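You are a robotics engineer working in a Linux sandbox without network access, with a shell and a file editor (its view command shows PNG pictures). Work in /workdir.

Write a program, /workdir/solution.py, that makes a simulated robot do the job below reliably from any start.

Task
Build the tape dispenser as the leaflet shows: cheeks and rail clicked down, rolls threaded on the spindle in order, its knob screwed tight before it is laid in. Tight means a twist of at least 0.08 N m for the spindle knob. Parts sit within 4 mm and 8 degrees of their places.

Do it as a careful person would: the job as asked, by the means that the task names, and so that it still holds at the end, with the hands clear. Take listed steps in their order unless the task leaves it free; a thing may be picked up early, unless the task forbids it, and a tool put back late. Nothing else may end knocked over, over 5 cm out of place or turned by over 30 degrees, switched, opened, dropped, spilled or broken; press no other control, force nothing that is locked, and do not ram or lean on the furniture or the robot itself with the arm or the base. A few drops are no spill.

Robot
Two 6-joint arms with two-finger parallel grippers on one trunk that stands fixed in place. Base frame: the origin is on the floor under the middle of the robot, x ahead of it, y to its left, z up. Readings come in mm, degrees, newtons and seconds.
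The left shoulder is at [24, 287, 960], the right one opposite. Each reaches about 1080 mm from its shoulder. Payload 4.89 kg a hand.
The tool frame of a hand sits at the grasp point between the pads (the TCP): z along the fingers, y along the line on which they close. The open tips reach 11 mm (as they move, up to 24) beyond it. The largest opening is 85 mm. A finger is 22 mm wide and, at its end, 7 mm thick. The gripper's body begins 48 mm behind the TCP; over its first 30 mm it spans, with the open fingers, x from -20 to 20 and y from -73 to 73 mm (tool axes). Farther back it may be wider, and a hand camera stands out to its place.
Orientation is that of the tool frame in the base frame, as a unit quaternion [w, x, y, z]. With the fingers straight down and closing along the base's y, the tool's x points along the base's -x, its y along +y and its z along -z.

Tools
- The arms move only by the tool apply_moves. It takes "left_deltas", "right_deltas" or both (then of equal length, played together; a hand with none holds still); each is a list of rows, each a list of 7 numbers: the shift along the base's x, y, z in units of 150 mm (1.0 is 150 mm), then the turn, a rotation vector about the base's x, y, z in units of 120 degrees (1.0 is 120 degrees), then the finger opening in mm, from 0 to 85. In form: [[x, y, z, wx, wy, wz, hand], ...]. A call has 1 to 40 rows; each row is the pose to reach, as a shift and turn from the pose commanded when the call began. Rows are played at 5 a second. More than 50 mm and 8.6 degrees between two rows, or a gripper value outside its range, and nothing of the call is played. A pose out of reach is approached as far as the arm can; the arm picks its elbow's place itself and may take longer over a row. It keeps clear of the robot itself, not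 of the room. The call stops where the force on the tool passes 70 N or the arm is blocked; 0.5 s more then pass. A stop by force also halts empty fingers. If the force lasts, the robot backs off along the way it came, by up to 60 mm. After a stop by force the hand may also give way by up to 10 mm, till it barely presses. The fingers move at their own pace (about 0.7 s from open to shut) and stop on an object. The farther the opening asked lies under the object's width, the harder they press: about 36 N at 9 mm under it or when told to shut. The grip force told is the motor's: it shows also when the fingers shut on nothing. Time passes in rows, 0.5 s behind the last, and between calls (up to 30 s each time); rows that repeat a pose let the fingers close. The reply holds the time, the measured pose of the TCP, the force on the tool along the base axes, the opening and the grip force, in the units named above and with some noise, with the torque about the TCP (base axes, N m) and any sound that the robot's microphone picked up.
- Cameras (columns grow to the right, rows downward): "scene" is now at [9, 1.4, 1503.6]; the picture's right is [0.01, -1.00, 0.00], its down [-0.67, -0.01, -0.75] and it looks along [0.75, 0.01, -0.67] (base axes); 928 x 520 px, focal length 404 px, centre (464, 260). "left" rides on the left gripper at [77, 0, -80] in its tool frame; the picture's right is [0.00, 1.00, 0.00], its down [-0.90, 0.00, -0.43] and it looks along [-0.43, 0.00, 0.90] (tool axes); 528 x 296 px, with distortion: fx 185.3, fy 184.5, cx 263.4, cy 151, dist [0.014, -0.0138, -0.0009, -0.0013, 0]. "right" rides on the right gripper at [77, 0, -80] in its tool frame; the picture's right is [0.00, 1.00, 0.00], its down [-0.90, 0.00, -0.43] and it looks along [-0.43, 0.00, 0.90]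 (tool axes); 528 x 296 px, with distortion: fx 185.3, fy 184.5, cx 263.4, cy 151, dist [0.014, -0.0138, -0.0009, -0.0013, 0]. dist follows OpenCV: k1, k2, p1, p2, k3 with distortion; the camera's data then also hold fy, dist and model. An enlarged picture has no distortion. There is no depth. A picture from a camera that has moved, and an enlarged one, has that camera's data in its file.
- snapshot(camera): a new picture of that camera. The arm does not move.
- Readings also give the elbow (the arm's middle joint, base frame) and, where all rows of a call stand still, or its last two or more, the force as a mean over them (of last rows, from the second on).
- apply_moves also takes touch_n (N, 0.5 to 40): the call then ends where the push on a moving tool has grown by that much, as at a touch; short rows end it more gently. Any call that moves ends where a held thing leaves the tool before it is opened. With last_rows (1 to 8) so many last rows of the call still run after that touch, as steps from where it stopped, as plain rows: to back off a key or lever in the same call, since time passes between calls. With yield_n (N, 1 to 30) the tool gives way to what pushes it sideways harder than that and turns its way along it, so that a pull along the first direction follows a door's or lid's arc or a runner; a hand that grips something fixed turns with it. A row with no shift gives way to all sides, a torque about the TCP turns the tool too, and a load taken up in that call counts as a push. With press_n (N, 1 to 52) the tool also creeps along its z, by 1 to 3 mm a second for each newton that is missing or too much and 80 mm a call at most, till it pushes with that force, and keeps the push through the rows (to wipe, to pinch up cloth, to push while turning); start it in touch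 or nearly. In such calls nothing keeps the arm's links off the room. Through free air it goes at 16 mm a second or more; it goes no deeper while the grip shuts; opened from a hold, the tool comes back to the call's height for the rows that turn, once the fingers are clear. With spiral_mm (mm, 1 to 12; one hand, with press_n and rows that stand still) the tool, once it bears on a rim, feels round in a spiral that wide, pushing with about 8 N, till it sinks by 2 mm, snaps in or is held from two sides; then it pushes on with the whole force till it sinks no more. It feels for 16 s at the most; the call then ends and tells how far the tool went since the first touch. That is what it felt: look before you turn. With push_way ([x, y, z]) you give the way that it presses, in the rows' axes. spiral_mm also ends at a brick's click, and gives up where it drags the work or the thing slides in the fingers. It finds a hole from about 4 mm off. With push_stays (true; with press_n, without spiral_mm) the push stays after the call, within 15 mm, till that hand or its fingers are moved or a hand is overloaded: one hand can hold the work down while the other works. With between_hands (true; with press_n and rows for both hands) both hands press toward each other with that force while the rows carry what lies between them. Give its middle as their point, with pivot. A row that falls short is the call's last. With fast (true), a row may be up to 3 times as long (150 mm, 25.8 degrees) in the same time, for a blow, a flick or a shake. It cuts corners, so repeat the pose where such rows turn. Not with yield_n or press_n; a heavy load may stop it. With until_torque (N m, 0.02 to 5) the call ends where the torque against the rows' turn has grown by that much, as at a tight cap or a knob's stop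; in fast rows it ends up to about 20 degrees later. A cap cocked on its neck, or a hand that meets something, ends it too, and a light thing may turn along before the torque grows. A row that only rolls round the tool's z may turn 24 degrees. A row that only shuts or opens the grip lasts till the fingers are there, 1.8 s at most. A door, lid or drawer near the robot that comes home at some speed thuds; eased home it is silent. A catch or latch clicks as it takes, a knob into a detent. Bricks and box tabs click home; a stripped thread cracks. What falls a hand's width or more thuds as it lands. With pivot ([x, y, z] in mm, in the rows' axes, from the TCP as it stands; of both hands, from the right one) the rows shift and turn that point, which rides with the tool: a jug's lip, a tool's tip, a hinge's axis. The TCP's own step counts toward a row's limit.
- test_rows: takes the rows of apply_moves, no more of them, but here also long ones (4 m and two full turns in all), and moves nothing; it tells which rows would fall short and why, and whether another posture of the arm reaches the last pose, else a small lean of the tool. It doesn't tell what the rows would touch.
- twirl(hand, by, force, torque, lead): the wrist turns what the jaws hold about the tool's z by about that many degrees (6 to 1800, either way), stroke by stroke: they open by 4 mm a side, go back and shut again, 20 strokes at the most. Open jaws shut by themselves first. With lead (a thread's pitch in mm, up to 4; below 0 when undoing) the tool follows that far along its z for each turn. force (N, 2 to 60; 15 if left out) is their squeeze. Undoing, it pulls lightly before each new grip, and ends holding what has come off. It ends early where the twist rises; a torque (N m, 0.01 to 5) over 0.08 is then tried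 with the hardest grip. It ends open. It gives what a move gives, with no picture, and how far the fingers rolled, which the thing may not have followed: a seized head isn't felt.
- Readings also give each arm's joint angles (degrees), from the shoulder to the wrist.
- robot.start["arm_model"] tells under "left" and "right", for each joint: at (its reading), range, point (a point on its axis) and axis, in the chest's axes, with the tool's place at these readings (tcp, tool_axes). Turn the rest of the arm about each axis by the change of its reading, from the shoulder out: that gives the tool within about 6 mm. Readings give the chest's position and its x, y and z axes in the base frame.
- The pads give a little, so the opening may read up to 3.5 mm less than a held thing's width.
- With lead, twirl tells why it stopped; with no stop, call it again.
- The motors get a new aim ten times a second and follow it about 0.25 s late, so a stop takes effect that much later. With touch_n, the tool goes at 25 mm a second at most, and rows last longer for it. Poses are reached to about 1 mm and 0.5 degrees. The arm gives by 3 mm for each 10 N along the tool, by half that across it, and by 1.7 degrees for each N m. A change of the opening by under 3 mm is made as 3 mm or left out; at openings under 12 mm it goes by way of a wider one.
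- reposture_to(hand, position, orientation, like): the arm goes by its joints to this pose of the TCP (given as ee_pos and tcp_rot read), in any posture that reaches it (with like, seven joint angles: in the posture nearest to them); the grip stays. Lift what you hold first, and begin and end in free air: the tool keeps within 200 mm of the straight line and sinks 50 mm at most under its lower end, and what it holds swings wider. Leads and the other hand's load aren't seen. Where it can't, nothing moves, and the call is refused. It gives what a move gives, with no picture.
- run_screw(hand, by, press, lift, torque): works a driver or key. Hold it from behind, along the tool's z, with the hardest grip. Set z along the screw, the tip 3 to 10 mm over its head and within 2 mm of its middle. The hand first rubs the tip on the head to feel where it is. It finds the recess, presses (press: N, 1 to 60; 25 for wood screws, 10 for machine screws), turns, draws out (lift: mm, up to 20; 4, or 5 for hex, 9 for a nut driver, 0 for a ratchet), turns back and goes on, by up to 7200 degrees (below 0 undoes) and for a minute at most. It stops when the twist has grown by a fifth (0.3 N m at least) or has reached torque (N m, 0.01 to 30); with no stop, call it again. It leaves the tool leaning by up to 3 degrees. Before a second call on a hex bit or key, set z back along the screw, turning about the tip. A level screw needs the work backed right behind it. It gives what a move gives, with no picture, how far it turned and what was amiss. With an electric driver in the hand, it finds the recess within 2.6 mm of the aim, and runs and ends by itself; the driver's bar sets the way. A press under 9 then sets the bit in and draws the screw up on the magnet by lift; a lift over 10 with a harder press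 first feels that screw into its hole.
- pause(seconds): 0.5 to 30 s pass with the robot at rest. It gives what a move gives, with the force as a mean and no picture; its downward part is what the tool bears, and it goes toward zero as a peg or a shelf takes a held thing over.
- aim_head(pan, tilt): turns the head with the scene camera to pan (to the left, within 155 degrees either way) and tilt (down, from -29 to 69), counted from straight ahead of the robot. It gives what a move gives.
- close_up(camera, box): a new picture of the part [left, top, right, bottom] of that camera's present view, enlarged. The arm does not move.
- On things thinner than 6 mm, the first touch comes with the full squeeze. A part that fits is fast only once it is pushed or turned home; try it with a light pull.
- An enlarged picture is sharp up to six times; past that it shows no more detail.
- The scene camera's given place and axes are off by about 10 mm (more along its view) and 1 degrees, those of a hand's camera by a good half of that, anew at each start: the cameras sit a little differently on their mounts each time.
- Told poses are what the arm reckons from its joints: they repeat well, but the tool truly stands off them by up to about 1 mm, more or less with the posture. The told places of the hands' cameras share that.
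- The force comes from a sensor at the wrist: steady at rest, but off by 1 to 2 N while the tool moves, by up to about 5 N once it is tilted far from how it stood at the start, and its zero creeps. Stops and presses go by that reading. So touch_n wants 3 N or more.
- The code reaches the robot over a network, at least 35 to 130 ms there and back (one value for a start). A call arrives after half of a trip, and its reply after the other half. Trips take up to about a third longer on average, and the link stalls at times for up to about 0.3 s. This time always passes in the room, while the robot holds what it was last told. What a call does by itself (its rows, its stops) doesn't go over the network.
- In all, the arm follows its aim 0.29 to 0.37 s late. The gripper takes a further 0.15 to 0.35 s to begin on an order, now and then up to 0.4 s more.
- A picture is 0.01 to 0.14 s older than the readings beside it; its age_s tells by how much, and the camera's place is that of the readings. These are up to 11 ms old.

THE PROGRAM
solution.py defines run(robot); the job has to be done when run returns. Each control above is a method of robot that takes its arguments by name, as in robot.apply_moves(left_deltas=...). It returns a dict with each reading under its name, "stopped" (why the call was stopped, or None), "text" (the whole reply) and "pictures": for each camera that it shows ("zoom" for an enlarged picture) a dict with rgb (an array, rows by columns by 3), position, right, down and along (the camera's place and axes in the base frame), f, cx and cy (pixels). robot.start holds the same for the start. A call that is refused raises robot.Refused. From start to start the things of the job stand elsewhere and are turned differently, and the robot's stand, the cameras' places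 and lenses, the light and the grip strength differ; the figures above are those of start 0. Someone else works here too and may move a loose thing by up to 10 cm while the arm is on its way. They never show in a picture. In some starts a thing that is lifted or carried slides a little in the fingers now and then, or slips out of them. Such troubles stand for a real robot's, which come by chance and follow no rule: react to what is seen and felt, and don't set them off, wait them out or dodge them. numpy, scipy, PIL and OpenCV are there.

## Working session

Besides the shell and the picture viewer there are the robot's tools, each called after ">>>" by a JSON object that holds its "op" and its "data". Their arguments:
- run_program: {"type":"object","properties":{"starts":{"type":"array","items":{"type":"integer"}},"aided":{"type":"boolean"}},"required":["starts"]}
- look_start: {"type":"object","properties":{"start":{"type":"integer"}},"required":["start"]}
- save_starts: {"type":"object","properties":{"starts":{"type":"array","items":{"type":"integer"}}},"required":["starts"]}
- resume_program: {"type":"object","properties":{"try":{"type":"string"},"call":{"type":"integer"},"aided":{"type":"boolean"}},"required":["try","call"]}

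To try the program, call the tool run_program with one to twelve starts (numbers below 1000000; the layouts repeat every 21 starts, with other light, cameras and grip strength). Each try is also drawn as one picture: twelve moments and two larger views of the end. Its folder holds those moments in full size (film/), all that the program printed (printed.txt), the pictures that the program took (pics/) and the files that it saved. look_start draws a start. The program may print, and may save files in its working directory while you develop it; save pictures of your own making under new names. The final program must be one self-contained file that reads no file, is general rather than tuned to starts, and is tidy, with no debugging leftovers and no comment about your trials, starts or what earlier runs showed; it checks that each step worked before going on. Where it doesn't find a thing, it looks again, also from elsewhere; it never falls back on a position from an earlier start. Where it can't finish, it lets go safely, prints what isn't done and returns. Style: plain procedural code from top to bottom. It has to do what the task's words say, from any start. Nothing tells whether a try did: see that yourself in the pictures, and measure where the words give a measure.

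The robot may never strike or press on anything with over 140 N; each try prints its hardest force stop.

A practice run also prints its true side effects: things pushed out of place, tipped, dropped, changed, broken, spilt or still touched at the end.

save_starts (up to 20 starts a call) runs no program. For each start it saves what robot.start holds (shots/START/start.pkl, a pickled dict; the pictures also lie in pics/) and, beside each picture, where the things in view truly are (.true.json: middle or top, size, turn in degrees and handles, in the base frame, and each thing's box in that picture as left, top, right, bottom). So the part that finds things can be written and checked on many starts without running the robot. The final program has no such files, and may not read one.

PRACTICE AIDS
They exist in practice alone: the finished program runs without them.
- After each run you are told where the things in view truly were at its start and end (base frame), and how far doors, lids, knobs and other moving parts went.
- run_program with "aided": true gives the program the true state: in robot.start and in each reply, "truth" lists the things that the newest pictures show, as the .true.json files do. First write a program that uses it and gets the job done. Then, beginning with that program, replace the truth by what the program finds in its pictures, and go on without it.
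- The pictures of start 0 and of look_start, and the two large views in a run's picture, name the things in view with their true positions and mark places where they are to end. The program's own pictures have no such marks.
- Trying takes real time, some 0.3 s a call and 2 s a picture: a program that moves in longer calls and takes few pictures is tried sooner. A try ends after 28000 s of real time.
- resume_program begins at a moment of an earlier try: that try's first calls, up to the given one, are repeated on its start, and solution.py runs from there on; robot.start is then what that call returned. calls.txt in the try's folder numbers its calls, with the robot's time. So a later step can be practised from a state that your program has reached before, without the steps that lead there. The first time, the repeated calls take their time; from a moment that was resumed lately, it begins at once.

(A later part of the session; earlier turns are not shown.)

```bash
cd /workdir && cat src/70_grasp.py src/75_arrange.py
```

```text
# ---------------------------------------------------------------- choosing grasps

FINGER_PLAY = 18.0
STAND_OFF = 75.0
GIVE = 0.45
SPINS = np.array([turn(Z, yaw) for yaw in range(0, 360, 15)])
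ROUND = SPINS[:12, :3, 0]
# lines on which the fingers can close: a point between the pads, the line's direction, the width there
PINCHES = {
    "cheek": [((0, 0, 15), X, 54), ((13, 0, 26), Z, 52), ((-13, 0, 26), Z, 52), ((0, 0, 27), Y, 14)],
    "rail": [((x, 0, 12), way, width) for x in (-33, 0, 33) for way, width in ((Z, 24), (Y, 14))],
    "end of cheek": [((0, 0, z), X, 54) for z in (2, 28)] + [((x, 0, 26), Z, 52) for x in (-24, -19, 19, 24)],
    "end of rail": [((x, 0, 12), way, width) for x in (-41, 41) for way, width in ((Z, 24), (Y, 14))],
    "roll": [((0, 0, ROLL_HEIGHT / 2), way, 44) for way in ROUND],
    "knob": [((0, 0, 27), way, 36) for way in ROUND],
    "spindle": [((0, 0, z), way, 28) for way in ROUND for z in (70, 105)],
    "rolls": [((0, 0, FLANGE_TOP + 3 * ROLL_HEIGHT), way, 44) for way in ROUND],
}


def pinch(point, approach, closing, width, tilt, depth, across=0.0):
    """A grasp that comes along `approach`, tilted about the closing line, with a point `depth` behind the tips."""
    frame = shift(*point)
    frame[:3, :3] = np.column_stack([np.cross(closing, approach), closing, approach])
    return SimpleNamespace(hold=frame @ turn(Y, tilt) @ shift(-across, 0, depth - tip_reach(width)),
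                           width=width, tilt=tilt)


def grasps_from_above(job, pose, pinches, tilts):
    """Grasps, in a thing's frame, that close level and keep the fingertips just off the table."""
    down, grasps = -pose[2, :3], []
    for (point, way, width), sign, tilt in product(pinches, (1, -1), tilts):
        if abs(way @ down) < 0.13:
            rise = place(pose, point)[2] - table_height(job)
            across = -tilt / 7.5 if rise < 18 else 0.0
            spare = rise - 1.5 - (11 - abs(across)) * abs(np.sin(np.radians(tilt)))
            depth = np.clip(spare / max(np.cos(np.radians(tilt)), 0.1), 3, 10)
            grasps.append(pinch(point, unit(down - (down @ way) * way), sign * way, width, tilt, depth, across))
    return grasps


def ease(job, hand, tools, width, lift, near):
    """How well an arm can come to each tool pose and go from it, along the fingers and straight up: below zero
    not at all, then up to 1 with more room and less stretch. The things named in `near` need only be missed."""
    ways = np.stack([tools, backed(tools, 25), backed(tools, 50), raised(tools, lift / 2), raised(tools, lift)], 1)
    rating = np.minimum(joint_room(joints_for(hand, ways)).reshape(len(ways), -1).min(1) / 20, 1)
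    for skip, least, plenty in ((near, 4, 16), ((), 0.5, 1.5)):
        good = rating > 0
        if good.any():
            clear = clearance(job, hand, ways[good], min(width + FINGER_PLAY, 85), None, skip, True)
            rating[good] = np.minimum(rating[good], (clear.reshape(good.sum(), -1).min(1) - least) / (plenty - least))
    return rating


def rate_grasps(job, hand, pose, grasps, lift, near):
    ratings = np.full(len(grasps), -1.0)
    for width in {grasp.width for grasp in grasps}:
        which = [index for index, grasp in enumerate(grasps) if grasp.width == width]
        ratings[which] = ease(job, hand, pose @ np.array([grasps[index].hold for index in which]), width, lift, near)
    return ratings


def plan_carry(job, name, grasps, goals, lift, host, hands=HANDS):
    """Ways to carry a thing to one of some goal poses with one grasp, the best first.
    Of grasps that differ only by a turn of the thing, just the handiest one is tried."""
    plans, pose, middle = [], job.things[name], middle_of(kind_of(name))
    gone = supposing(job, things={name: None})
    for hand in hands:
        picking, tried = rate_grasps(job, hand, pose, grasps, 30, (name, "table", "base")), set()
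        for index in np.argsort(-picking)[:np.sum(picking > 0)]:
            grasp = grasps[index]
            sort = (grasp.tilt, grasp.width, round(grasp.hold[2, 3]), round(np.linalg.norm(grasp.hold[:3, 3] - middle)))
            if sort not in tried:
                tried.add(sort)
                placing = ease(gone, hand, goals @ grasp.hold, grasp.width, lift, (host, "table"))
                joints = joints_for(hand, goals @ grasp.hold) - joints_for(hand, pose @ grasp.hold)
                worth = np.minimum(placing, picking[index]) - np.nan_to_num(np.abs(joints).sum(1)) / 2500
                worth += waver(job) - abs(grasp.tilt) / 600
                plans += [SimpleNamespace(hand=hand, grasp=grasp, goal=goal, worth=value)
                          for goal, value in zip(goals[placing > 0], worth[placing > 0])]
    return sorted(plans, key=lambda plan: -plan.worth)


def best(plans):
    return max(plans, key=lambda plan: plan.worth, default=None)


# ---------------------------------------------------------------- taking things and letting them go

def open_for(job, hand, width):
    if abs(job.asked[hand] - min(width + FINGER_PLAY, 85)) > 1:
        set_fingers(job, hand, width + FINGER_PLAY)


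def stand_off(job, hand, tool):
    """The farthest pose behind a grasp that the arm can take, from where its camera sees the thing."""
    poses = np.array([backed(tool, distance) for distance in np.arange(STAND_OFF, 49, -12.5)])
    free = clearance(job, hand, poses, job.opening[hand]) > 4
    return poses[free.argmax() if free.any() else -1]


def move_in(job, hand, tool):
    """Brings open fingers to a grasp along their own direction, and stops at a touch."""
    entry = backed(tool, min(45, apart(job.tool[hand], tool)[0]))
    follow(job, hand, np.concatenate([straight(job.tool[hand], entry), straight(entry, tool)]), 8, touch_n=7)


def reach_for(job, hand, name, grasp):
    """Puts the open fingers round a thing, looking at it on the way and again when they are there."""
    open_for(job, hand, grasp.width)
    travel(job, hand, stand_off(job, hand, job.things[name] @ grasp.hold))
    look_again(job, hand, name)
    move_in(job, hand, job.things[name] @ grasp.hold)
    if look_again(job, hand, name) > 2:
        move_in(job, hand, job.things[name] @ grasp.hold)


def shut_on(job, hand, name, grasp):
    """Shuts the fingers on a thing that they straddle. A single roll is a card tube and is held lightly."""
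    set_fingers(job, hand, grasp.width - (4 if name in ROLLS else 14))
    gap = job.opening[hand]
    if abs(gap - grasp.width) > 5 or is_empty(job, hand):
        open_for(job, hand, max(gap, grasp.width))
        raise Setback(f"the fingers closed to {gap:.0f} mm at the {name}")


def is_empty(job, hand):
    return job.opening[hand] < job.asked[hand] + 1.3


def grip(job, hand, name, grasp, pose):
    """Makes a thing between the fingers the hand's load; the pads centre it."""
    seen = inverse(job.tool[hand]) @ pose
    shut_on(job, hand, name, grasp)
    job.load[hand] = SimpleNamespace(name=name, grip=shift(y=inverse(grasp.hold)[1, 3] - seen[1, 3]) @ seen,
                                     width=grasp.width)
    job.things.pop(name, None)


def take(job, hand, name, grasp):
    reach_for(job, hand, name, grasp)
    grip(job, hand, name, grasp, job.things[name])
    glide(job, hand, raised(job.tool[hand], 25), 10)


def held_pose(job, hand):
    return job.tool[hand] @ job.load[hand].grip


def tool_for(job, hand, pose):
    """The tool pose that brings a hand's load to a pose."""
    return pose @ inverse(job.load[hand].grip)


def check_load(job, hand):
    if is_empty(job, hand):
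        raise Setback(f"the {job.load[hand].name} slipped out of the {hand} hand")


def look_at_load(job, hand):
    """Finds how a held thing sits between the pads: it can slide there and turn about the closing line."""
    check_load(job, hand)
    load, pose, tool = job.load[hand], held_pose(job, hand), job.tool[hand]
    freedom, middle = np.zeros((6, 4)), shift(*middle_of(kind_of(load.name)))
    freedom[:3, :3], freedom[3:, 3] = tool[:3, :3], tool[:3, 1]
    view = picture_of(job, hand, kind_of(load.name), pose, 10)
    fits = [fit(job, [view], load.name, pose, reach, freedom) for reach in (3, 6, 10, 15)]
    found = max(fits, key=lambda found: found.support - apart(pose @ middle, found.pose @ middle) @ np.array([4, 3]) / 1000)
    job.log.append((load.name, [view], pose, found.pose, dict(SHAPES)))
    print("in hand", load.name, round(found.support, 2), round(job.opening[hand], 1),
          np.round(np.ravel(step_between(load.grip @ middle, inverse(tool) @ found.pose @ middle)), 1)[[0, 1, 2, 4]])
    load.grip = inverse(tool) @ found.pose


def let_go(job, hand):
    """Opens the fingers and draws them back."""
    job.load[hand] = None
    open_for(job, hand, job.opening[hand])
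    glide(job, hand, backed(job.tool[hand], 50), 12)


def feel_to(job, hand, tool, touch):
    """Moves the tool straight to a pose till the force on it grows by `touch`. Tells whether it did."""
    poses = paced(straight(job.tool[hand], tool), 4.5)
    for batch in np.array_split(poses, len(poses) // 39 + 1):
        stopped = send(job, hand, [*batch, batch[-1]], touch_n=touch)["stopped"]
        if stopped and "as much as was asked" not in stopped:
            raise Setback(f"the {hand} arm was stopped: {stopped}")
        if stopped:
            return True
    return False


def height_over(job, hand, goal):
    """How far the middle of a hand's load is above its place in a goal pose."""
    middle = middle_of(kind_of(job.load[hand].name))
    return place(held_pose(job, hand), middle)[2] - place(goal, middle)[2]


def lower(job, hand, goal):
    """Lowers the load straight to a pose till it touches, and returns how high above the pose it does."""
    touched = feel_to(job, hand, raised(tool_for(job, hand, goal), -7), 4)
    check_load(job, hand)
    print("touch", touched, round(height_over(job, hand, goal), 1))
    return height_over(job, hand, goal) if touched else -np.inf


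def upward_force(job, hand):
    return note(job, job.robot.pause(seconds=0.5))[hand + "_contact_force"][2]


def press(job, hand, force, **options):
    """Pushes straight down till the wrist reads a force, and tells whether something clicked."""
    heard = send(job, hand, [job.tool[hand]] * 10, press_n=float(force), push_way=[0, 0, -1], **options).get("heard")
    say(job, hand, job.tool[hand], f"press {force:.0f}")
    return any(sound in str(heard) for sound in ("snap", "click"))


def bear(job, hand, force):
    """Raises or lowers the springy arm, which is in touch, so that the wrist reads about this force."""
    for _ in range(2):
        send(job, hand, [raised(job.tool[hand], GIVE * (upward_force(job, hand) - force))] * 3)


# ---------------------------------------------------------------- handing over

def grippers_apart(first, second):
    """The gap between two open grippers at their grasps of one thing, the second also on its way there."""
    own, other = [gripper_balls(round(grasp.width + FINGER_PLAY)) for grasp in (first, second)]
    coming = np.array([backed(second.hold, distance) for distance in (0, 20, 45)])
    gaps = cdist(place(first.hold, own[:, :3]), place(coming, other[:, :3]).reshape(-1, 3))
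    return (gaps - own[:, 3:] - np.tile(other[:, 3], 3)).min()


def meeting_place(job, name, giver, first, second):
    """A pose of a thing, low over the table, at which both hands can hold it; None if there is none."""
    taker, kind = OTHER[giver], kind_of(name)
    across = unit(first.hold[:3, 2] - second.hold[:3, 2]) * (1 if giver == "right" else -1)
    up = -unit(first.hold[:3, 2] + second.hold[:3, 2])
    level = np.eye(4)
    level[:3, :3] = np.cross(across, up), across, up
    turns = np.array([turn(Z, yaw) @ turn(Y, pitch) @ turn(X, roll) @ level @ shift(*-middle_of(kind))
                      for yaw, pitch, roll in product(range(-60, 61, 20), (0, -25), (0, -20, 20))])
    table = job.things["table"]
    spots = place(table, np.vstack([grid((-220, 0), (-520, 520), 55, height) for height in (60, 95, 140, 190)]))
    spots = spots[(np.abs(spots[:, 1]) < 260) & (room_at(job, spots) > 55)]
    poses = np.tile(turns, (len(spots), 1, 1))
    poses[:, :3, 3] += np.repeat(spots, len(turns), 0)
    room = np.min([joint_room(joints_for(hand, backed(poses @ grasp.hold, distance)))
                   for hand, grasp in ((giver, first), (taker, second)) for distance in (0, STAND_OFF)], 0)
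    below = room_at(job, spots * [1, 1, 0] + table[2, 3] * Z, ("table",))
    worth = np.minimum(room, 20) + np.repeat(np.minimum(below, 60) / 5 - (spots[:, 2] - table[2, 3]) / 8, len(turns))
    order = np.argsort(-np.where(room > 3, worth, -np.inf))[:np.sum(room > 3)]
    for batch in np.array_split(order[:1800], 30):
        for hand, grasp in ((giver, first), (taker, second)):
            for distance in (0, STAND_OFF):
                tools = backed(poses[batch] @ grasp.hold, distance)
                batch = batch[clearance(job, hand, tools, grasp.width + FINGER_PLAY, None, (name,), True) > 20]
        for pose in poses[batch[:8]]:
            waiting = supposing(job, tool={giver: pose @ first.hold}, opening={giver: first.width})
            tools = np.array([backed(pose @ second.hold, distance) for distance in (0, STAND_OFF)])
            if clearance(waiting, taker, tools, second.width + FINGER_PLAY, None, (name,)).min() > 3:
                return pose
    return None


def hand_over(job, giver, grasp, meeting):
    taker, name = OTHER[giver], job.load[giver].name
    open_for(job, taker, grasp.width)
    travel(job, giver, tool_for(job, giver, meeting))
    travel(job, taker, stand_off(job, taker, meeting @ grasp.hold))
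    look_at_load(job, giver)
    move_in(job, taker, held_pose(job, giver) @ grasp.hold)
    grip(job, taker, name, grasp, held_pose(job, giver))
    let_go(job, giver)
    park(job, giver)
# ---------------------------------------------------------------- making room

def grasps_of(job, name, pose):
    """Grasps by which a loose part can be carried. Rolls lift the spindle along only once the knob is on."""
    if name == "spindle" and "knob" not in job.loose:
        return grasps_from_above(job, pose, PINCHES["rolls"], range(-90, 91, 15))
    pinches = PINCHES[kind_of(name)]
    if name == "spindle":
        stack = FLANGE_TOP + ROLL_HEIGHT * sum(roll not in job.loose for roll in ROLLS)
        pinches = [(point, way, width) for point, way, width in pinches if point[2] > stack + 18]
    grasps = grasps_from_above(job, pose, pinches, (-60, -45, -30, -15, 0, 15, 30, 45, 60))
    if job.cramped and name in CHEEKS + ["rail"]:
        grasps += grasps_from_above(job, pose, PINCHES["end of " + kind_of(name)], range(-42, 43, 7))
    return grasps


def free_spots(job, name, near):
    """A few spots on the table, in easy reach of both hands, with room round them for a thing and the fingers."""
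    spots = place(job.things["table"], grid((-230, 50), (-480, 480), 20))
    room = room_at(job, spots + 12 * Z, ("table", name)) - np.ptp(bounds_of(kind_of(name)), axis=0).max() / 2
    stretch = np.linalg.norm(spots[:, None, :2] - SHOULDER[:2] * [[1, 1], [1, -1]], axis=2)
    worth = (np.minimum(room, 70) / 70 - np.maximum(stretch.max(1) - 760, 0) / 300
             - np.maximum(480 - stretch.min(1), 0) / 200 - np.linalg.norm(spots[:, :2] - near[:2], axis=1) / 2500)
    worth, chosen = np.where(room > 8, worth, -np.inf), []
    while len(chosen) < 6 and worth.max() > -np.inf:
        chosen.append(spots[worth.argmax()])
        worth[np.linalg.norm(spots - chosen[-1], axis=1) < 65] = -np.inf
    return chosen


def ways_to_rest(job, name):
    """The handy ways to set a part down, the handiest first. Rolls would fall off a lying spindle without its knob."""
    kind = kind_of(name)
    count = 1 if name == "spindle" and "knob" in job.loose and ROLLS[0] not in job.loose else 2
    return [settled(kind, way) for way, _ in RESTS[kind][:count]]


def poses_at(spots, way):
    return np.array([shift(*spot) @ spin @ way for spot in spots for spin in SPINS[::2]]).reshape(-1, 4, 4)


def put(job, hand, goal):
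    """Sets the load down on the table."""
    name = job.load[hand].name
    travel(job, hand, tool_for(job, hand, raised(goal, 35)))
    look_at_load(job, hand)
    glide(job, hand, tool_for(job, hand, raised(goal, 30)))
    if lower(job, hand, goal) == -np.inf:
        raise Setback(f"the {name} found nothing to stand on")
    job.things[name] = goal
    let_go(job, hand)
    park(job, hand)


def set_down(job, hand):
    """Gets rid of a load at the nearest free spot."""
    load, here = job.load[hand], held_pose(job, hand)
    spots = free_spots(job, load.name, here[:3, 3])
    for rise, way in product((0, 8), ways_to_rest(job, load.name)):
        goals = poses_at(spots, way)
        rating = ease(job, hand, raised(goals, rise) @ inverse(load.grip), load.width, 35, ("table",))
        if rating.max(initial=0) > 0:
            distance, angle = apart(here, goals)
            worth = rating - distance / 800 - angle / 300 + waver(job, len(goals))
            return put(job, hand, goals[np.where(rating > 0, worth, -np.inf).argmax()])
    raise Setback(f"there is no place for the {load.name}")


def plan_moving(job, name, helps):
    """A way to take a part to a free spot. Returns one that `helps` the job on, if there is one."""
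    pose, plans = job.things[name], []
    spots = free_spots(job, name, pose[:3, 3])
    for way in ways_to_rest(job, name):
        grasps = grasps_of(job, name, pose)
        if way[2, :3] @ pose[2, :3] < 0.9:
            grasps += grasps_of(job, name, raised(way, table_height(job)))
        tried = []
        for plan in plan_carry(job, name, grasps, poses_at(spots, way), 35, "table") if spots and grasps else []:
            marks = place(plan.goal, [(0, 0, 0), (0, 0, 60), (0 if SHAPES[kind_of(name)][0].round else 60, 0, 0)])
            if len(tried) < 6 and all(np.abs(marks - other).max() > 45 for other in tried):
                tried.append(marks)
                if helps(supposing(job, things={name: plan.goal})):
                    return plan
                if np.abs(place(plan.goal, [0, 0, 60]) - place(pose, [0, 0, 60])).max() > 40:
                    plans.append(plan)
    return plans[0] if plans else None


def move_aside(job, name, helps, waiting=()):
    plan = arrange(job, [name], lambda job: plan_moving(job, name, helps), (*waiting, name))
    print("move aside", name, plan.hand, plan.grasp.tilt, np.round(plan.goal[:3, 3]), np.round(plan.goal[2, :3]))
    take(job, plan.hand, name, plan.grasp)
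    put(job, plan.hand, plan.goal)


def without(job, names):
    return supposing(job, things=dict.fromkeys(names))


def arrange(job, names, planner, waiting=()):
    """Returns a planner's plan for a part and its host. While there is none, a part that is in the way is moved
    off, or else the part itself is brought to a handier place. Parts that are `waiting` for this stay put."""
    moves = 0
    for _ in range(6):
        missing = [name for name in names if name not in job.things]
        if missing:
            raise Setback(f"the {missing[0]} is nowhere to be seen")
        plan = planner(job)
        if plan:
            return plan
        gaps = {other: min(distance_to(kind_of(name), job.things[name], centre_of(job, other)[None])[0] for name in names)
                for other in job.loose if other in job.things and other not in (*names, *waiting, "base")}
        others = [other for other in sorted(gaps, key=gaps.get) if gaps[other] < 260]
        if others and planner(without(job, others)):
            count = next(count for count in range(1, len(others) + 1) if planner(without(job, others[:count])))
            move_aside(job, others[count - 1], lambda job: planner(without(job, others[:count - 1])), (*waiting, *names))
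        elif names[0] not in waiting and moves < 2:
            move_aside(job, names[0], lambda job: planner(without(job, others)), waiting)
            moves += 1
        elif not job.cramped:
            job.cramped = True
        else:
            break
    raise Setback(f"there is no way to handle the {names[0]}")
```

```bash
cd /workdir && cat src/80_steps.py src/90_run.py; cat exp/dump.py; cat build.py; cat dev/dry.py
```

```text
# ---------------------------------------------------------------- the steps of the leaflet

TIGHT = 0.15
BASE_LEEWAY = 42.0


def attach(job, name, host, seat):
    """A part that is in its place counts as a piece of its host from then on."""
    SHAPES[host] = SHAPES[host] + [
        SimpleNamespace(**dict(vars(solid), frame=seat @ solid.frame, plain=solid.plain or name not in ROLLS))
        for solid in SHAPES[kind_of(name)]]
    skin.cache_clear()
    bounds_of.cache_clear()
    job.loose.remove(name)
    job.things.pop(name, None)
    job.seats[name] = host, seat


def hover_over(job, hand, host, seat, height):
    """Holds the load over its seat on a host, after a close look at both from there or from beside it."""
    above = tool_for(job, hand, raised(job.things[host] @ seat, height))
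    offsets = np.vstack([np.zeros(3), ring(45, 0, 35), ring(70, 0, 55)])
    poses = np.array([shift(*offset) @ above for offset in offsets])
    room = clearance(job, hand, poses, job.opening[hand], job.load[hand])
    trials = [supposing(job, tool={hand: pose}) for pose in poses]
    focus = place(above @ job.load[hand].grip, middle_of(kind_of(job.load[hand].name)))
    sight = np.array([share_in_sight(trial, whole_view(trial, hand), host, focus) for trial in trials])
    worth = sight - np.linalg.norm(offsets, axis=1) / 500 - 2 * (room < min(room[0] - 1, 10)) + waver(job, len(poses)) / 2
    travel(job, hand, poses[worth.argmax()])
    look_at_load(job, hand)
    look_again(job, hand, host)
    glide(job, hand, tool_for(job, hand, raised(job.things[host] @ seat, height)))


def bring_down(job, hand, host, seat, height, slack, rim=0.0, leeway=np.zeros(3)):
    """Lowers the load into its seat, and returns how far above the seat it rests: no more than `slack`. If it lands
    on a rim below the height `rim`, it feels round for the hole. Further tries are shifted by `leeway` either way."""
    name = job.load[hand].name
    job.seats[name] = host, seat
    for share in (0, 1, -1):
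        hover_over(job, hand, host, shift(*share * leeway) @ seat, height)
        goal, free = job.things[host] @ shift(*share * leeway) @ seat, upward_force(job, hand)
        above = lower(job, hand, goal)
        if slack < above < rim:
            press(job, hand, free + 10, spiral_mm=4)
            check_load(job, hand)
            above = height_over(job, hand, goal)
        if -7 < above < slack:
            return above, free
        if feel_to(job, hand, raised(job.tool[hand], height - height_over(job, hand, goal)), 9):
            break
        job.setbacks += 1
    raise Setback(f"the {name} does not go into its place")


def top_grasps(kind):
    """Grasps of a cheek or the rail by its faces, from above when it stands."""
    points = {"cheek": [(0, 0, 27)], "rail": [(x, 0, 15) for x in (-24, -12, 0, 12, 24)]}[kind]
    return [pinch(point, -Z, sign * Y, 14, tilt, 9) for point, sign, tilt in product(points, (1, -1), range(-45, 46, 15))]


def free_seats(job, name):
    """The poses on the base that a cheek or the rail may still take, each either way round."""
    taken = [seat for other, (_, seat) in job.seats.items() if other not in job.loose]
    return np.array([seat @ turn(Z, yaw) for seat in SEATS[kind_of(name)] for yaw in (0, 180)
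                     if all(apart(seat, other)[0] > 1 for other in taken)])


def plan_mounting(job, name):
    """Chooses a seat for a cheek or the rail, and the hand and grasp that set it there. A part that doesn't
    stand is picked up by the other hand and handed over."""
    pose, kind, plans = job.things[name], kind_of(name), []
    goals, seconds = job.things["base"] @ free_seats(job, name), top_grasps(kind)
    if pose[2, 2] > 0.9:
        return best(plan_carry(job, name, seconds, goals, 30, "base"))
    firsts = grasps_from_above(job, pose, PINCHES[kind], range(-45, 46, 15))
    gaps = np.array([[grippers_apart(first, second) for second in seconds] for first in firsts])
    for hand in HANDS:
        picking = rate_grasps(job, OTHER[hand], pose, firsts, 30, (name, "table", "base"))
        for goal in goals if picking.max() > 0 else []:
            placing = rate_grasps(without(job, [name]), hand, goal, seconds, 30, ("base",))
            worst = np.minimum(np.minimum.outer(picking, placing), (gaps - 3) / 5)
            for i, j in np.argwhere(worst > 0):
                first, second = firsts[i], seconds[j]
                awkward = abs(first.tilt) / 400 + abs(second.tilt) / 150 + abs(second.hold[0, 3]) / 100
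                plans.append(SimpleNamespace(hand=hand, grasp=second, goal=goal, first=first,
                                             worth=worst[i, j] - awkward + waver(job)))
    for plan in sorted(plans, key=lambda plan: -plan.worth)[:12]:
        plan.meeting = meeting_place(job, name, OTHER[plan.hand], plan.first, plan.grasp)
        if plan.meeting is not None:
            return plan
    return None


def base_comfort(job):
    """How easily the hands could do what is left to do on the base, were no loose parts about; below zero not at all."""
    bare, base = without(job, [name for name in job.loose if name != "base"]), job.things["base"]
    full = supposing(bare, things={f"{kind} {index}": base @ seat for kind in SEATS for index, seat in enumerate(SEATS[kind])})
    rolls = [grasp for grasp in grasps_from_above(job, np.eye(4), PINCHES["rolls"], (-90, -75, -60, -45, 45, 60, 75, 90))]
    tasks = [(full, base @ CRADLE, rolls, ("base", *[name for name in full.things if name not in bare.things]))]
    for name in [name for name in CHEEKS + ["rail"] if name in job.loose]:
        grasps = [grasp for grasp in top_grasps(kind_of(name)) if abs(grasp.tilt) <= 30]
        tasks += [(bare, base @ seat, grasps, ("base",)) for seat in free_seats(job, name)[::2]]
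    return min(max(rate_grasps(trial, hand, goal, grasps, 30, near).max() for hand in HANDS)
               for trial, goal, grasps, near in tasks)


def plan_drawing_base(job, goal):
    """A grasp by which the base can be drawn to a pose: a pair of pegs in line with its middle, or a part that is on."""
    base, grasps = job.things["base"], []
    way = unit(place(inverse(base), goal[:3, 3]))
    for name in CHEEKS + ["rail"]:
        if name not in job.loose:
            grasps += [SimpleNamespace(**dict(vars(grasp), hold=job.seats[name][1] @ grasp.hold))
                       for grasp in top_grasps(kind_of(name))]
            continue
        for seat in free_seats(job, name):
            if abs(np.cross(seat[:3, 3], way)[2]) < 45:
                width = 65.8 if name == "rail" else 37.8
                grasps += [pinch(seat[:3, 3] + 2.5 * Z, -Z, seat[:3, 0], width, tilt, 0, -10 * np.sign(tilt) * (abs(tilt) > 1))
                           for tilt in range(-30, 31, 10)]
    points, others = place(straight(base, goal, 12), skin("base", 9.0)[0]).reshape(-1, 3), without(job, ["base"])
    room = room_at(others, points, ("table", *LEAFLETS)).min()
    return best(plan_carry(job, "base", grasps, goal[None], 20, "table")) if grasps and room > 6 else None


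def draw_base(job):
    """Draws the base a little nearer if it is too far off to work on."""
    arrange(job, ["base"], lambda job: True)
    base, comfort = job.things["base"], base_comfort(job)
    print("comfort", round(comfort, 2))
    if comfort > 0.5:
        return
    goals = [shift(*length * place(turn(Z, yaw), unit(base[:3, 3] * [-1, -1, 0]))) @ base
             for length in (BASE_LEEWAY,) for yaw in (0, 15, -15, 30, -30)]
    comforts = [base_comfort(supposing(job, things={"base": goal})) for goal in goals]
    print(np.round(comforts, 2))
    if max(comforts) < comfort + 0.2:
        return
    goal = goals[np.argmax(comforts)]
    plan = arrange(job, ["base"], lambda job: plan_drawing_base(job, goal), ["base"])
    print("drag base", plan.hand, plan.grasp.tilt, plan.grasp.width, np.round(goal[:2, 3] - base[:2, 3]))
    reach_for(job, plan.hand, "base", plan.grasp)
    shut_on(job, plan.hand, "base", plan.grasp)
    move = shift(*goal[:3, 3] - base[:3, 3])
    glide(job, plan.hand, move @ job.tool[plan.hand], 4)
    say(job, plan.hand, job.tool[plan.hand], "drawn")
    job.things["base"] = move @ job.things["base"]
    let_go(job, plan.hand)
    look_again(job, plan.hand, "base")


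def fingertips_on(point, tool):
    """A tool pose, turned as the given one, in which the lowest edge of the shut fingertips bears on a point."""
    edge = np.clip(-8 * tool[2, :2], -1, 1) * [9, 5]
    return shift(*point - tool[:3, 3]) @ tool @ shift(*-edge, -tip_reach(0))


def press_with_fingertips(job, hand, grasp, goal):
    """Where the grip can't push hard enough, the shut fingertips press on top of the part; then it is gripped again."""
    name = job.load[hand].name
    job.things[name] = goal
    let_go(job, hand)
    glide(job, hand, raised(job.tool[hand], 15))
    set_fingers(job, hand, 0)
    x = np.copysign(13, -grasp.hold[0, 2]) if name in CHEEKS else 0
    tips = fingertips_on(place(goal, (x, 0, bounds_of(kind_of(name))[1, 2])), goal @ grasp.hold)
    glide(job, hand, raised(tips, 15), 8)
    free = upward_force(job, hand)
    if feel_to(job, hand, raised(tips, -5), 4):
        clicked = press(job, hand, free + 30) or press(job, hand, free + 42)
        bear(job, hand, free)
    glide(job, hand, raised(tips, 25))
    reach_for(job, hand, name, grasp)
    grip(job, hand, name, grasp, job.things[name])


def mount(job, name):
    """Clicks a cheek or the rail down on its pegs, and tries it with a light pull."""
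    if name == "rail":
        arrange(job, [name], lambda job: True)
        if not rail_holes_down(job):
            move_aside(job, name, lambda job: True)
            raise Setback("the rail's holes could not be seen")
    plan = arrange(job, [name, "base"], lambda job: plan_mounting(job, name))
    hand, seat = plan.hand, inverse(job.things["base"]) @ plan.goal
    print(name, hand, plan.grasp.tilt, round(plan.worth, 2))
    if hasattr(plan, "meeting"):
        take(job, OTHER[hand], name, plan.first)
        hand_over(job, OTHER[hand], plan.grasp, plan.meeting)
    else:
        take(job, hand, name, plan.grasp)
    _, free = bring_down(job, hand, "base", seat, 24, 7, PEG_HEIGHT + 4)
    clicked = any(press(job, hand, free + force) for force in (14, 19, 23))
    bear(job, hand, free)
    check_load(job, hand)
    if not clicked:
        press_with_fingertips(job, hand, plan.grasp, job.things["base"] @ seat)
    slack = upward_force(job, hand)
    send(job, hand, [raised(job.tool[hand], 2.5)] * 3)
    pull = slack - upward_force(job, hand)
    print("pull", round(pull, 1))
    if pull < 2.5:
        raise Setback(f"the {name} is not fast")
    bear(job, hand, slack)
    attach(job, name, "base", seat)
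    let_go(job, hand)


def plan_holding(job, turner):
    """How the other hand holds the rolls down from the side while one hand turns the knob; None if it can't."""
    spindle, holder = job.things["spindle"], OTHER[turner]
    turning = spindle @ shift(z=BARREL_TOP) @ SPINS[::3] @ pinch(PINCHES["knob"][0][0], -Z, X, 36, 0, 10).hold
    room = clearance(job, turner, turning, 54, None, ("spindle",), True)
    if spindle[2, 2] < 0.9 or np.sum(room > -99) < 6 or room[room > -99].min() < 4:
        return None
    sides = grasps_from_above(job, spindle, PINCHES["rolls"], (-80, -73, -66, -60, 80, 88))
    ratings = rate_grasps(job, holder, spindle, sides, 0, ("spindle", "table"))
    for tool in turning[room > -99]:
        good, trial = np.flatnonzero(ratings > 0), supposing(job, tool={turner: tool}, opening={turner: 46})
        ways = np.array([backed(spindle @ sides[index].hold, back) for index in good for back in (0, 50)])
        gaps = clearance(trial, holder, ways, 62, None, job.things).reshape(-1, 2).min(1)
        ratings[good] = np.minimum(ratings[good], (gaps - 4) / 15)
    worth = np.where(ratings > 0, ratings + waver(job, len(sides)), 0)
    return SimpleNamespace(hand=turner, side=sides[worth.argmax()], worth=ratings.max()) if worth.max() > 0 else None


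def stand_spindle(job):
    """Sees to it that the bare spindle stands where both hands will have room to screw the knob on."""
    def suits(job):
        cleared = without(job, ROLLS + ["knob"])
        return any(plan and plan.worth > 0.3 - 0.15 * job.setbacks for plan in (plan_holding(cleared, hand) for hand in HANDS))

    arrange(job, ["spindle"], suits)


def thread_roll(job, name):
    seat = shift(z=FLANGE_TOP + ROLL_HEIGHT * ROLLS.index(name))
    lift = STUD_TOP + 10 - seat[2, 3]

    def plan_threading(job):
        grasps = grasps_from_above(job, job.things[name], PINCHES["roll"], (-45, -30, -15, 0, 15, 30, 38, 45, 52))
        upright = job.things[name][2, 2] > 0.9
        return upright and best(plan_carry(job, name, grasps, job.things["spindle"] @ seat @ SPINS, lift, "spindle"))

    if name == ROLLS[0]:
        stand_spindle(job)
    hand = None
    if not {name, "spindle"} <= job.things.keys() or apart(job.things[name], job.things["spindle"] @ seat)[0] > 5:
        plan = arrange(job, [name, "spindle"], plan_threading)
        hand, way = plan.hand, inverse(job.things["spindle"]) @ plan.goal
        print(name, hand, plan.grasp.tilt, round(plan.worth, 2))
        take(job, hand, name, plan.grasp)
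        bring_down(job, hand, "spindle", way, lift, 7)
    attach(job, name, "spindle", seat)
    TINTS["spindle"] = ANY_COLOUR
    if hand:
        let_go(job, hand)


def plan_screwing(job):
    """Chooses the hand that brings and turns the knob, and how the other one holds the rolls down meanwhile."""
    plans, seats = [], job.things["spindle"] @ shift(z=BARREL_TOP) @ SPINS
    trial = job if "knob" in job.loose else supposing(job, things={"knob": seats[0]})
    tops = grasps_from_above(job, trial.things["knob"], PINCHES["knob"], [0])
    for hand in HANDS if trial.things["knob"][2, 2] > 0.9 else []:
        carries = plan_carry(trial, "knob", tops, seats, 35, "spindle", [hand])
        holding = plan_holding(without(job, ["knob"]), hand) if carries else None
        if holding:
            plan = min(carries, key=lambda plan: abs(joints_for(hand, plan.goal @ plan.grasp.hold)[0, 5]))
            plan.side, plan.worth = holding.side, min(plan.worth, holding.worth)
            plans.append(plan)
    return best(plans)


def screw_knob(job):
    """One hand presses the rolls on the spindle's flange, so that it can't turn, while the other screws the knob tight."""
    loose = "knob" in job.loose
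    plan = arrange(job, ["knob", "spindle"] if loose else ["spindle"], plan_screwing)
    turner, holder, seat = plan.hand, OTHER[plan.hand], inverse(job.things["spindle"]) @ plan.goal
    print("knob", turner, plan.side.tilt, round(plan.worth, 2))
    if loose:
        take(job, turner, "knob", plan.grasp)
    else:
        open_for(job, turner, plan.grasp.width)
    travel(job, turner, raised(plan.goal, 25) @ plan.grasp.hold)
    reach_for(job, holder, "spindle", plan.side)
    shut_on(job, holder, "spindle", plan.side)
    free = upward_force(job, holder)
    press(job, holder, free + 20, push_stays=True)
    if loose:
        bring_down(job, turner, "spindle", seat, 22, 9.5, STUD_TOP - BARREL_TOP + 3)
        attach(job, "knob", "spindle", seat)
        job.load[turner] = None
    else:
        move_in(job, turner, job.things["spindle"] @ seat @ raised(plan.grasp.hold, 3))
    for _ in range(4):
        stopped = note(job, job.robot.twirl(hand=turner, by=1440, lead=1.0, torque=TIGHT))["stopped"]
        say(job, turner, job.tool[turner], "twirl")
        job.asked[turner] = job.opening[turner]
        if stopped:
            break
    goal = job.things["spindle"] @ seat
    view = picture_of(job, turner, "knob", goal, 10)
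    found = fit(without(job, ["spindle"]), [view], "knob", raised(goal, 3), 7, np.eye(6)[:, [2]])
    job.log.append(("knob", [view], goal, found.pose, dict(SHAPES)))
    print("knob proud", round(found.pose[2, 3] - goal[2, 3], 1), round(found.support, 2))
    glide(job, turner, raised(job.tool[turner], 40))
    bear(job, holder, free)
    let_go(job, holder)
    if "torque asked" not in str(stopped):
        raise Setback(f"the knob did not get tight: {stopped}")


def lay_in(job):
    """Lays the spindle into the cheeks' slots, and checks with a hand's camera that it lies there."""
    def plan_laying(job):
        grasps = grasps_of(job, "spindle", job.things["spindle"])
        return best(plan_carry(job, "spindle", grasps, job.things["base"] @ CRADLE @ SPINS, 36, "base"))

    if not lies_in_cradle(job):
        plan = arrange(job, ["spindle", "base"], plan_laying)
        hand, seat = plan.hand, inverse(job.things["base"]) @ plan.goal
        print("lay in", hand, plan.grasp.tilt, round(plan.worth, 2))
        take(job, hand, "spindle", plan.grasp)
        bring_down(job, hand, "base", seat, 42, 5, leeway=2.5 * X)
        job.things["spindle"] = job.things["base"] @ seat
        let_go(job, hand)
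    for name in ("base", "spindle"):
        view = go_and_look(job, points_round(centre_of(job, name), 110), (170, 240),
                           lambda view: share_in_sight(job, view, name) - 0.2)
        find_in(job, view or picture_of(job, "scene", name, job.things[name], 20), name)
    if not lies_in_cradle(job):
        raise Setback("the spindle does not lie in its slots")


def lies_in_cradle(job):
    if not {"base", "spindle"} <= job.things.keys():
        return False
    necks = [(0, 0, 20), (0, 0, BARREL_TOP + 13)]
    print("cradle", np.round(place(inverse(job.things["base"] @ CRADLE) @ job.things["spindle"], necks) - necks, 1).tolist())
    return np.abs(place(job.things["spindle"], necks) - place(job.things["base"] @ CRADLE, necks)).max() < 5


# ---------------------------------------------------------------- the whole job

ATTEMPTS = 5


def withdraw(job, hand):
    """Takes a hand out from among the parts, wherever a setback left it. A load that is held back stays there."""
    load = job.load[hand]
    if load and feel_to(job, hand, raised(job.tool[hand], 15), 9):
        job.things[load.name], job.load[hand] = held_pose(job, hand), None
    if job.load[hand] or job.tool[hand][2, 3] > table_height(job) + 220:
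        return
    if job.reply[hand + "_finger_force"] > 5 and job.opening[hand] > 3:
        open_for(job, hand, job.opening[hand])
    ways = [straight(job.tool[hand], end, 10) for end in (backed(job.tool[hand], 50), raised(job.tool[hand], 50))]
    way = max(ways, key=lambda way: np.minimum(clearance(job, hand, way, job.opening[hand]), 10).sum())
    follow(job, hand, way, 10, touch_n=15)


def recover(job):
    """Brings the hands back empty after a setback, and finds out where things are now."""
    note(job, job.robot.pause(seconds=1.5))
    for hand in HANDS:
        if job.load[hand] and is_empty(job, hand):
            job.last_seen[job.load[hand].name], job.load[hand] = job.tool[hand][:3, 3], None
    for hand in sorted(HANDS, key=lambda hand: bool(job.load[hand])):
        withdraw(job, hand)
    for hand in sorted(HANDS, key=lambda hand: bool(job.load[hand])):
        if job.load[hand]:
            set_down(job, hand)
        else:
            park(job, hand)
    take_stock(job)


def persist(job, step, *names):
    """Does a step, with a few more tries after setbacks. Tells whether it got done."""
    job.setbacks, job.cramped = 0, False
    for attempt in range(ATTEMPTS):
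        try:
            if attempt and job.clutter is not False:
                recover(job)
            step(job, *names)
            return True
        except (Setback, job.robot.Refused) as trouble:
            print(f"Setback: {trouble}.")
            job.setbacks += 1
    return False


def begin(robot):
    job = SimpleNamespace(robot=robot, tool={}, opening={}, asked=dict.fromkeys(HANDS, 85.0), load=dict.fromkeys(HANDS),
                          things={}, clutter=None, loose=list(PARTS), seats={}, last_seen={}, searched=[], log=[],
                          mounts={camera: np.eye(4) for camera in PICTURE_SIZE}, lenses=robot.start["pictures"],
                          setbacks=0, cramped=False, chance=np.random.default_rng(0))
    note(job, robot.start)
    return job


STEPS = ([("bring the base within reach", draw_base)] + [(f"click {name} down", mount, name) for name in CHEEKS + ["rail"]]
         + [(f"thread {name} on", thread_roll, name) for name in ROLLS]
         + [("screw the knob tight", screw_knob), ("lay the spindle in", lay_in)])


import pickle, time, copy


def dump(job, name='job.pkl', extra=None):
    def strip(o, seen):
        if id(o) in seen: return
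        seen.add(id(o))
        if isinstance(o, SimpleNamespace):
            if hasattr(o, 'maps'):
                o.maps = {}; o.rgb = o.rgb.astype(np.uint8); views.append(o)
            for v in vars(o).values(): strip(v, seen)
        elif isinstance(o, (list, tuple)):
            for v in o: strip(v, seen)
        elif isinstance(o, dict):
            for v in o.values(): strip(v, seen)
    views = []
    j = SimpleNamespace(**{k: v for k, v in vars(job).items() if k not in ('robot', 'reply')})
    j.lenses = {c: {k: v for k, v in l.items() if k != 'rgb'} for c, l in job.lenses.items()}
    j.extra = extra; j.shapes = dict(SHAPES); j.tints = dict(TINTS)
    strip(j, set())
    pickle.dump(j, open(name, 'wb'))
    for v in views: v.rgb = v.rgb.astype(np.float32)


def undump(robot, run, name='job.pkl'):
    j = pickle.load(open(f'/workdir/runs/{run}/{name}', 'rb'))
    def fix(o, seen):
        if id(o) in seen: return
        seen.add(id(o))
        if isinstance(o, SimpleNamespace):
            if hasattr(o, 'maps'): o.rgb = o.rgb.astype(np.float32); o.size = np.array(o.rgb.shape[1::-1]); vars(o).setdefault('loads', {})
            for v in vars(o).values(): fix(v, seen)
        elif isinstance(o, (list, tuple)):
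            for v in o: fix(v, seen)
        elif isinstance(o, dict):
            for v in o.values(): fix(v, seen)
    for k in ('debug', 'views', 'before', 'extra'): vars(j).pop(k, None)
    j.log = []; SHAPES.update(vars(j).pop('shapes', {})); TINTS.update(vars(j).pop('tints', {})); vars(j).setdefault('loose', list(PARTS))
    for k, v in dict(seats={}, last_seen={}, searched=[], setbacks=0, cramped=False, chance=np.random.default_rng(0)).items(): vars(j).setdefault(k, v)
    fix(j, set()); j.robot = robot
    note(j, robot.start if 'left_ee_pos' in robot.start else robot.pause(seconds=0.5))
    return j


def say(job, hand, ref, tag=''):
    r = job.reply; d = step_between(ref, job.tool[hand])
    extra = [l for l in r['text'].split('\n') if not l.startswith(('left_', 'right_', 'chest', 'head', 'time_s', 'right joints allow', 'left joints allow'))]
    print(tag, np.round(d[0], 1), np.round(d[1], 1), 'F', r[hand + '_contact_force'], 'T', r[hand + '_ft_torque'], 'gap', r[hand + '_finger_gap'], ' '.join(extra)[:300])
import sys,glob
parts=[open(f).read() for f in sorted(glob.glob('/workdir/src/*.py'))]
txt=''.join(parts).rstrip()+'\n'
open('/workdir/dev/core.py','w').write(txt)
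for f in sys.argv[1:]:
    txt+='\n\n'+open(f).read()
open('/workdir/solution.py','w').write(txt)
print(len(txt.splitlines()),'lines')
"""kinematic dry run: perfect robot, truth for vision"""
import sys; sys.path.insert(0,'/workdir/dev')
from off import *
import core, copy
class Robot:
    class Refused(Exception): pass
    def __init__(s,job): s.job=job; s.rows=0; s.fz=0; s.width={h:0 for h in HANDS}
    def reply(s,**k):
        j=s.job; r={'stopped':None,'text':'','time_s':s.rows/5}
        for h in HANDS:
            q=Rotation.from_matrix(j.tool[h][:3,:3]).as_quat()
            r.update({h+'_ee_pos':j.tool[h][:3,3],h+'_tcp_rot':[q[3],*q[:3]],h+'_finger_gap':max(j.asked[h],s.width[h]),h+'_finger_force':0,h+'_contact_force':[0,0,0]})
        r.update(k); return r
    def pause(s,seconds): return s.reply()
    def twirl(s,hand,**k):
        s.job.asked[hand]=52; return s.reply(stopped='torque asked')
    def apply_moves(s,left_deltas=None,right_deltas=None,**k):
        h='left' if left_deltas else 'right'; rows=np.array(left_deltas or right_deltas); s.rows+=len(rows)+3
        assert len(rows)<=40
        d=np.diff(np.vstack([np.zeros(7),rows]),axis=0); assert np.linalg.norm(d[:,:3],axis=1).max()*150<50.01
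        T=s.job.tool[h]; Ts=np.array([shift(*(T[:3,3]+r[:3]*150))@turn(r[3:6]*120)@shift(*-T[:3,3])@T for r in rows])
        assert apart(np.concatenate([[T],Ts[:-1]]),Ts)[1].max()<8.6
        jr=joint_room(joints_for(h,Ts)).min()
        if jr<-3: print('   !! joint room',h,round(jr))
        s.job.tool[h]=Ts[-1]
        if s.job.asked[h]>s.width[h]: s.width[h]=0
        return s.reply(heard='snap')
base0=loadjob('017_start0')
def scene(s,jit=0):
    job=SimpleNamespace(tool={h:arm_at(h,PARKED)[0][0] for h in HANDS},opening={h:85. for h in HANDS},asked={h:85. for h in HANDS},load={h:None for h in HANDS},
        things={},clutter=base0.clutter,mounts={c:np.eye(4) for c in PICTURE_SIZE},lenses=base0.lenses,loose=list(PARTS),seats={},last_seen={},searched=[],log=[],setbacks=0,cramped=False,chance=np.random.default_rng(0),done=[])
    if s==19: j=loadjob('017_start19'); job.things=dict(j.things); job.clutter=j.clutter
    else:
        T=true_table(s)@shift(-8,0,0); t=true_things(s); job.things={'table':T,'wall':T,'leaflet one':T@shift(70,-297,0),'leaflet two':T@shift(78,255,0)}
        job.things.update({{'cheek 1':'cheek one','cheek 2':'cheek two'}.get(k,k):v for k,v in t.items()})
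        try: j=loadjob(f'017_start{s}'); job.things.update({n:j.things[n] for n in LEAFLETS})
        except FileNotFoundError: pass
    job.robot=Robot(job); note(job,job.robot.reply()); return job
def stub():
    core.look_again=lambda job,hand,name:0
    core.find_in=lambda job,view,name:0
    core.look_at_load=lambda job,hand:None
    core.say=lambda *a:None
    core.close_up=lambda job,c,p:whole_view(job,c)
    core.fit=lambda job,v,n,pose,*a:SimpleNamespace(pose=pose,support=1)
    def ts(job):
        for h in HANDS: park(job,h)
    core.take_stock=ts
    so=core.shut_on
    def shut(job,hand,name,grasp): job.robot.width[hand]=grasp.width; so(job,hand,name,grasp)
    core.shut_on=shut
    def lower(job,hand,goal): glide(job,hand,tool_for(job,hand,goal)); return 0
    core.lower=lower
    ft=core.feel_to
    def feel(job,hand,tool,touch): ft(job,hand,tool,touch); return touch==4
    core.feel_to=feel
    core.find_again=lambda job,name,*a:SimpleNamespace(pose=job.things[name])
    fz=[0]
    def uf(job,hand): fz[0]-=3; return fz[0]
    core.upward_force=uf; core.bear=lambda *a:None; core.press=lambda *a,**k:True
    rh=core.rail_holes_down
    class Seen(Exception): pass
    def holes(job):
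        def fi(*a): raise Seen
        core.find_in=fi
        try: return rh(job)
        except Seen:
            if job.flip and job.things['rail'][2,2]<.5: job.things['rail']=job.things['rail']@shift(z=24)@turn(Y,180); job.flip=0
            for h in HANDS: park(job,h)
            return True
        finally: core.find_in=lambda job,view,name:0
    core.rail_holes_down=holes
    out=[]
    def pr(*a):
        t=' '.join(map(str,a))
        if t.startswith(('move','Setback','drag')): print('   ',t,flush=True)
        elif t.startswith(('cheek','rail','roll','knob l','knob r','lay')): out.append(t.replace('roll ','').replace('left','L').replace('right','R').replace('cheek ',''))
    core.print=pr; return out
if __name__=='__main__':
    out=stub(); S0=dict(SHAPES); core.ATTEMPTS=3
    for a in sys.argv[1:]:
        s=int(a.rstrip('f')); SHAPES.update(S0); skin.cache_clear(); bounds_of.cache_clear(); out.clear()
        job=scene(s); job.flip=a.endswith('f'); t0=time.time(); ok=True; print(a)
        for title,step,*names in core.STEPS:
            ok=core.persist(job,step,*names) and core.persist(job,core.take_stock)
            if not ok: print('    FAILED',title); break
        print('   ','OK' if ok else '--',round(time.time()-t0),'s cpu',round(job.robot.rows/5),'s |',' | '.join(o for o in out if float(o.split()[-1])<0.5),flush=True)
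```

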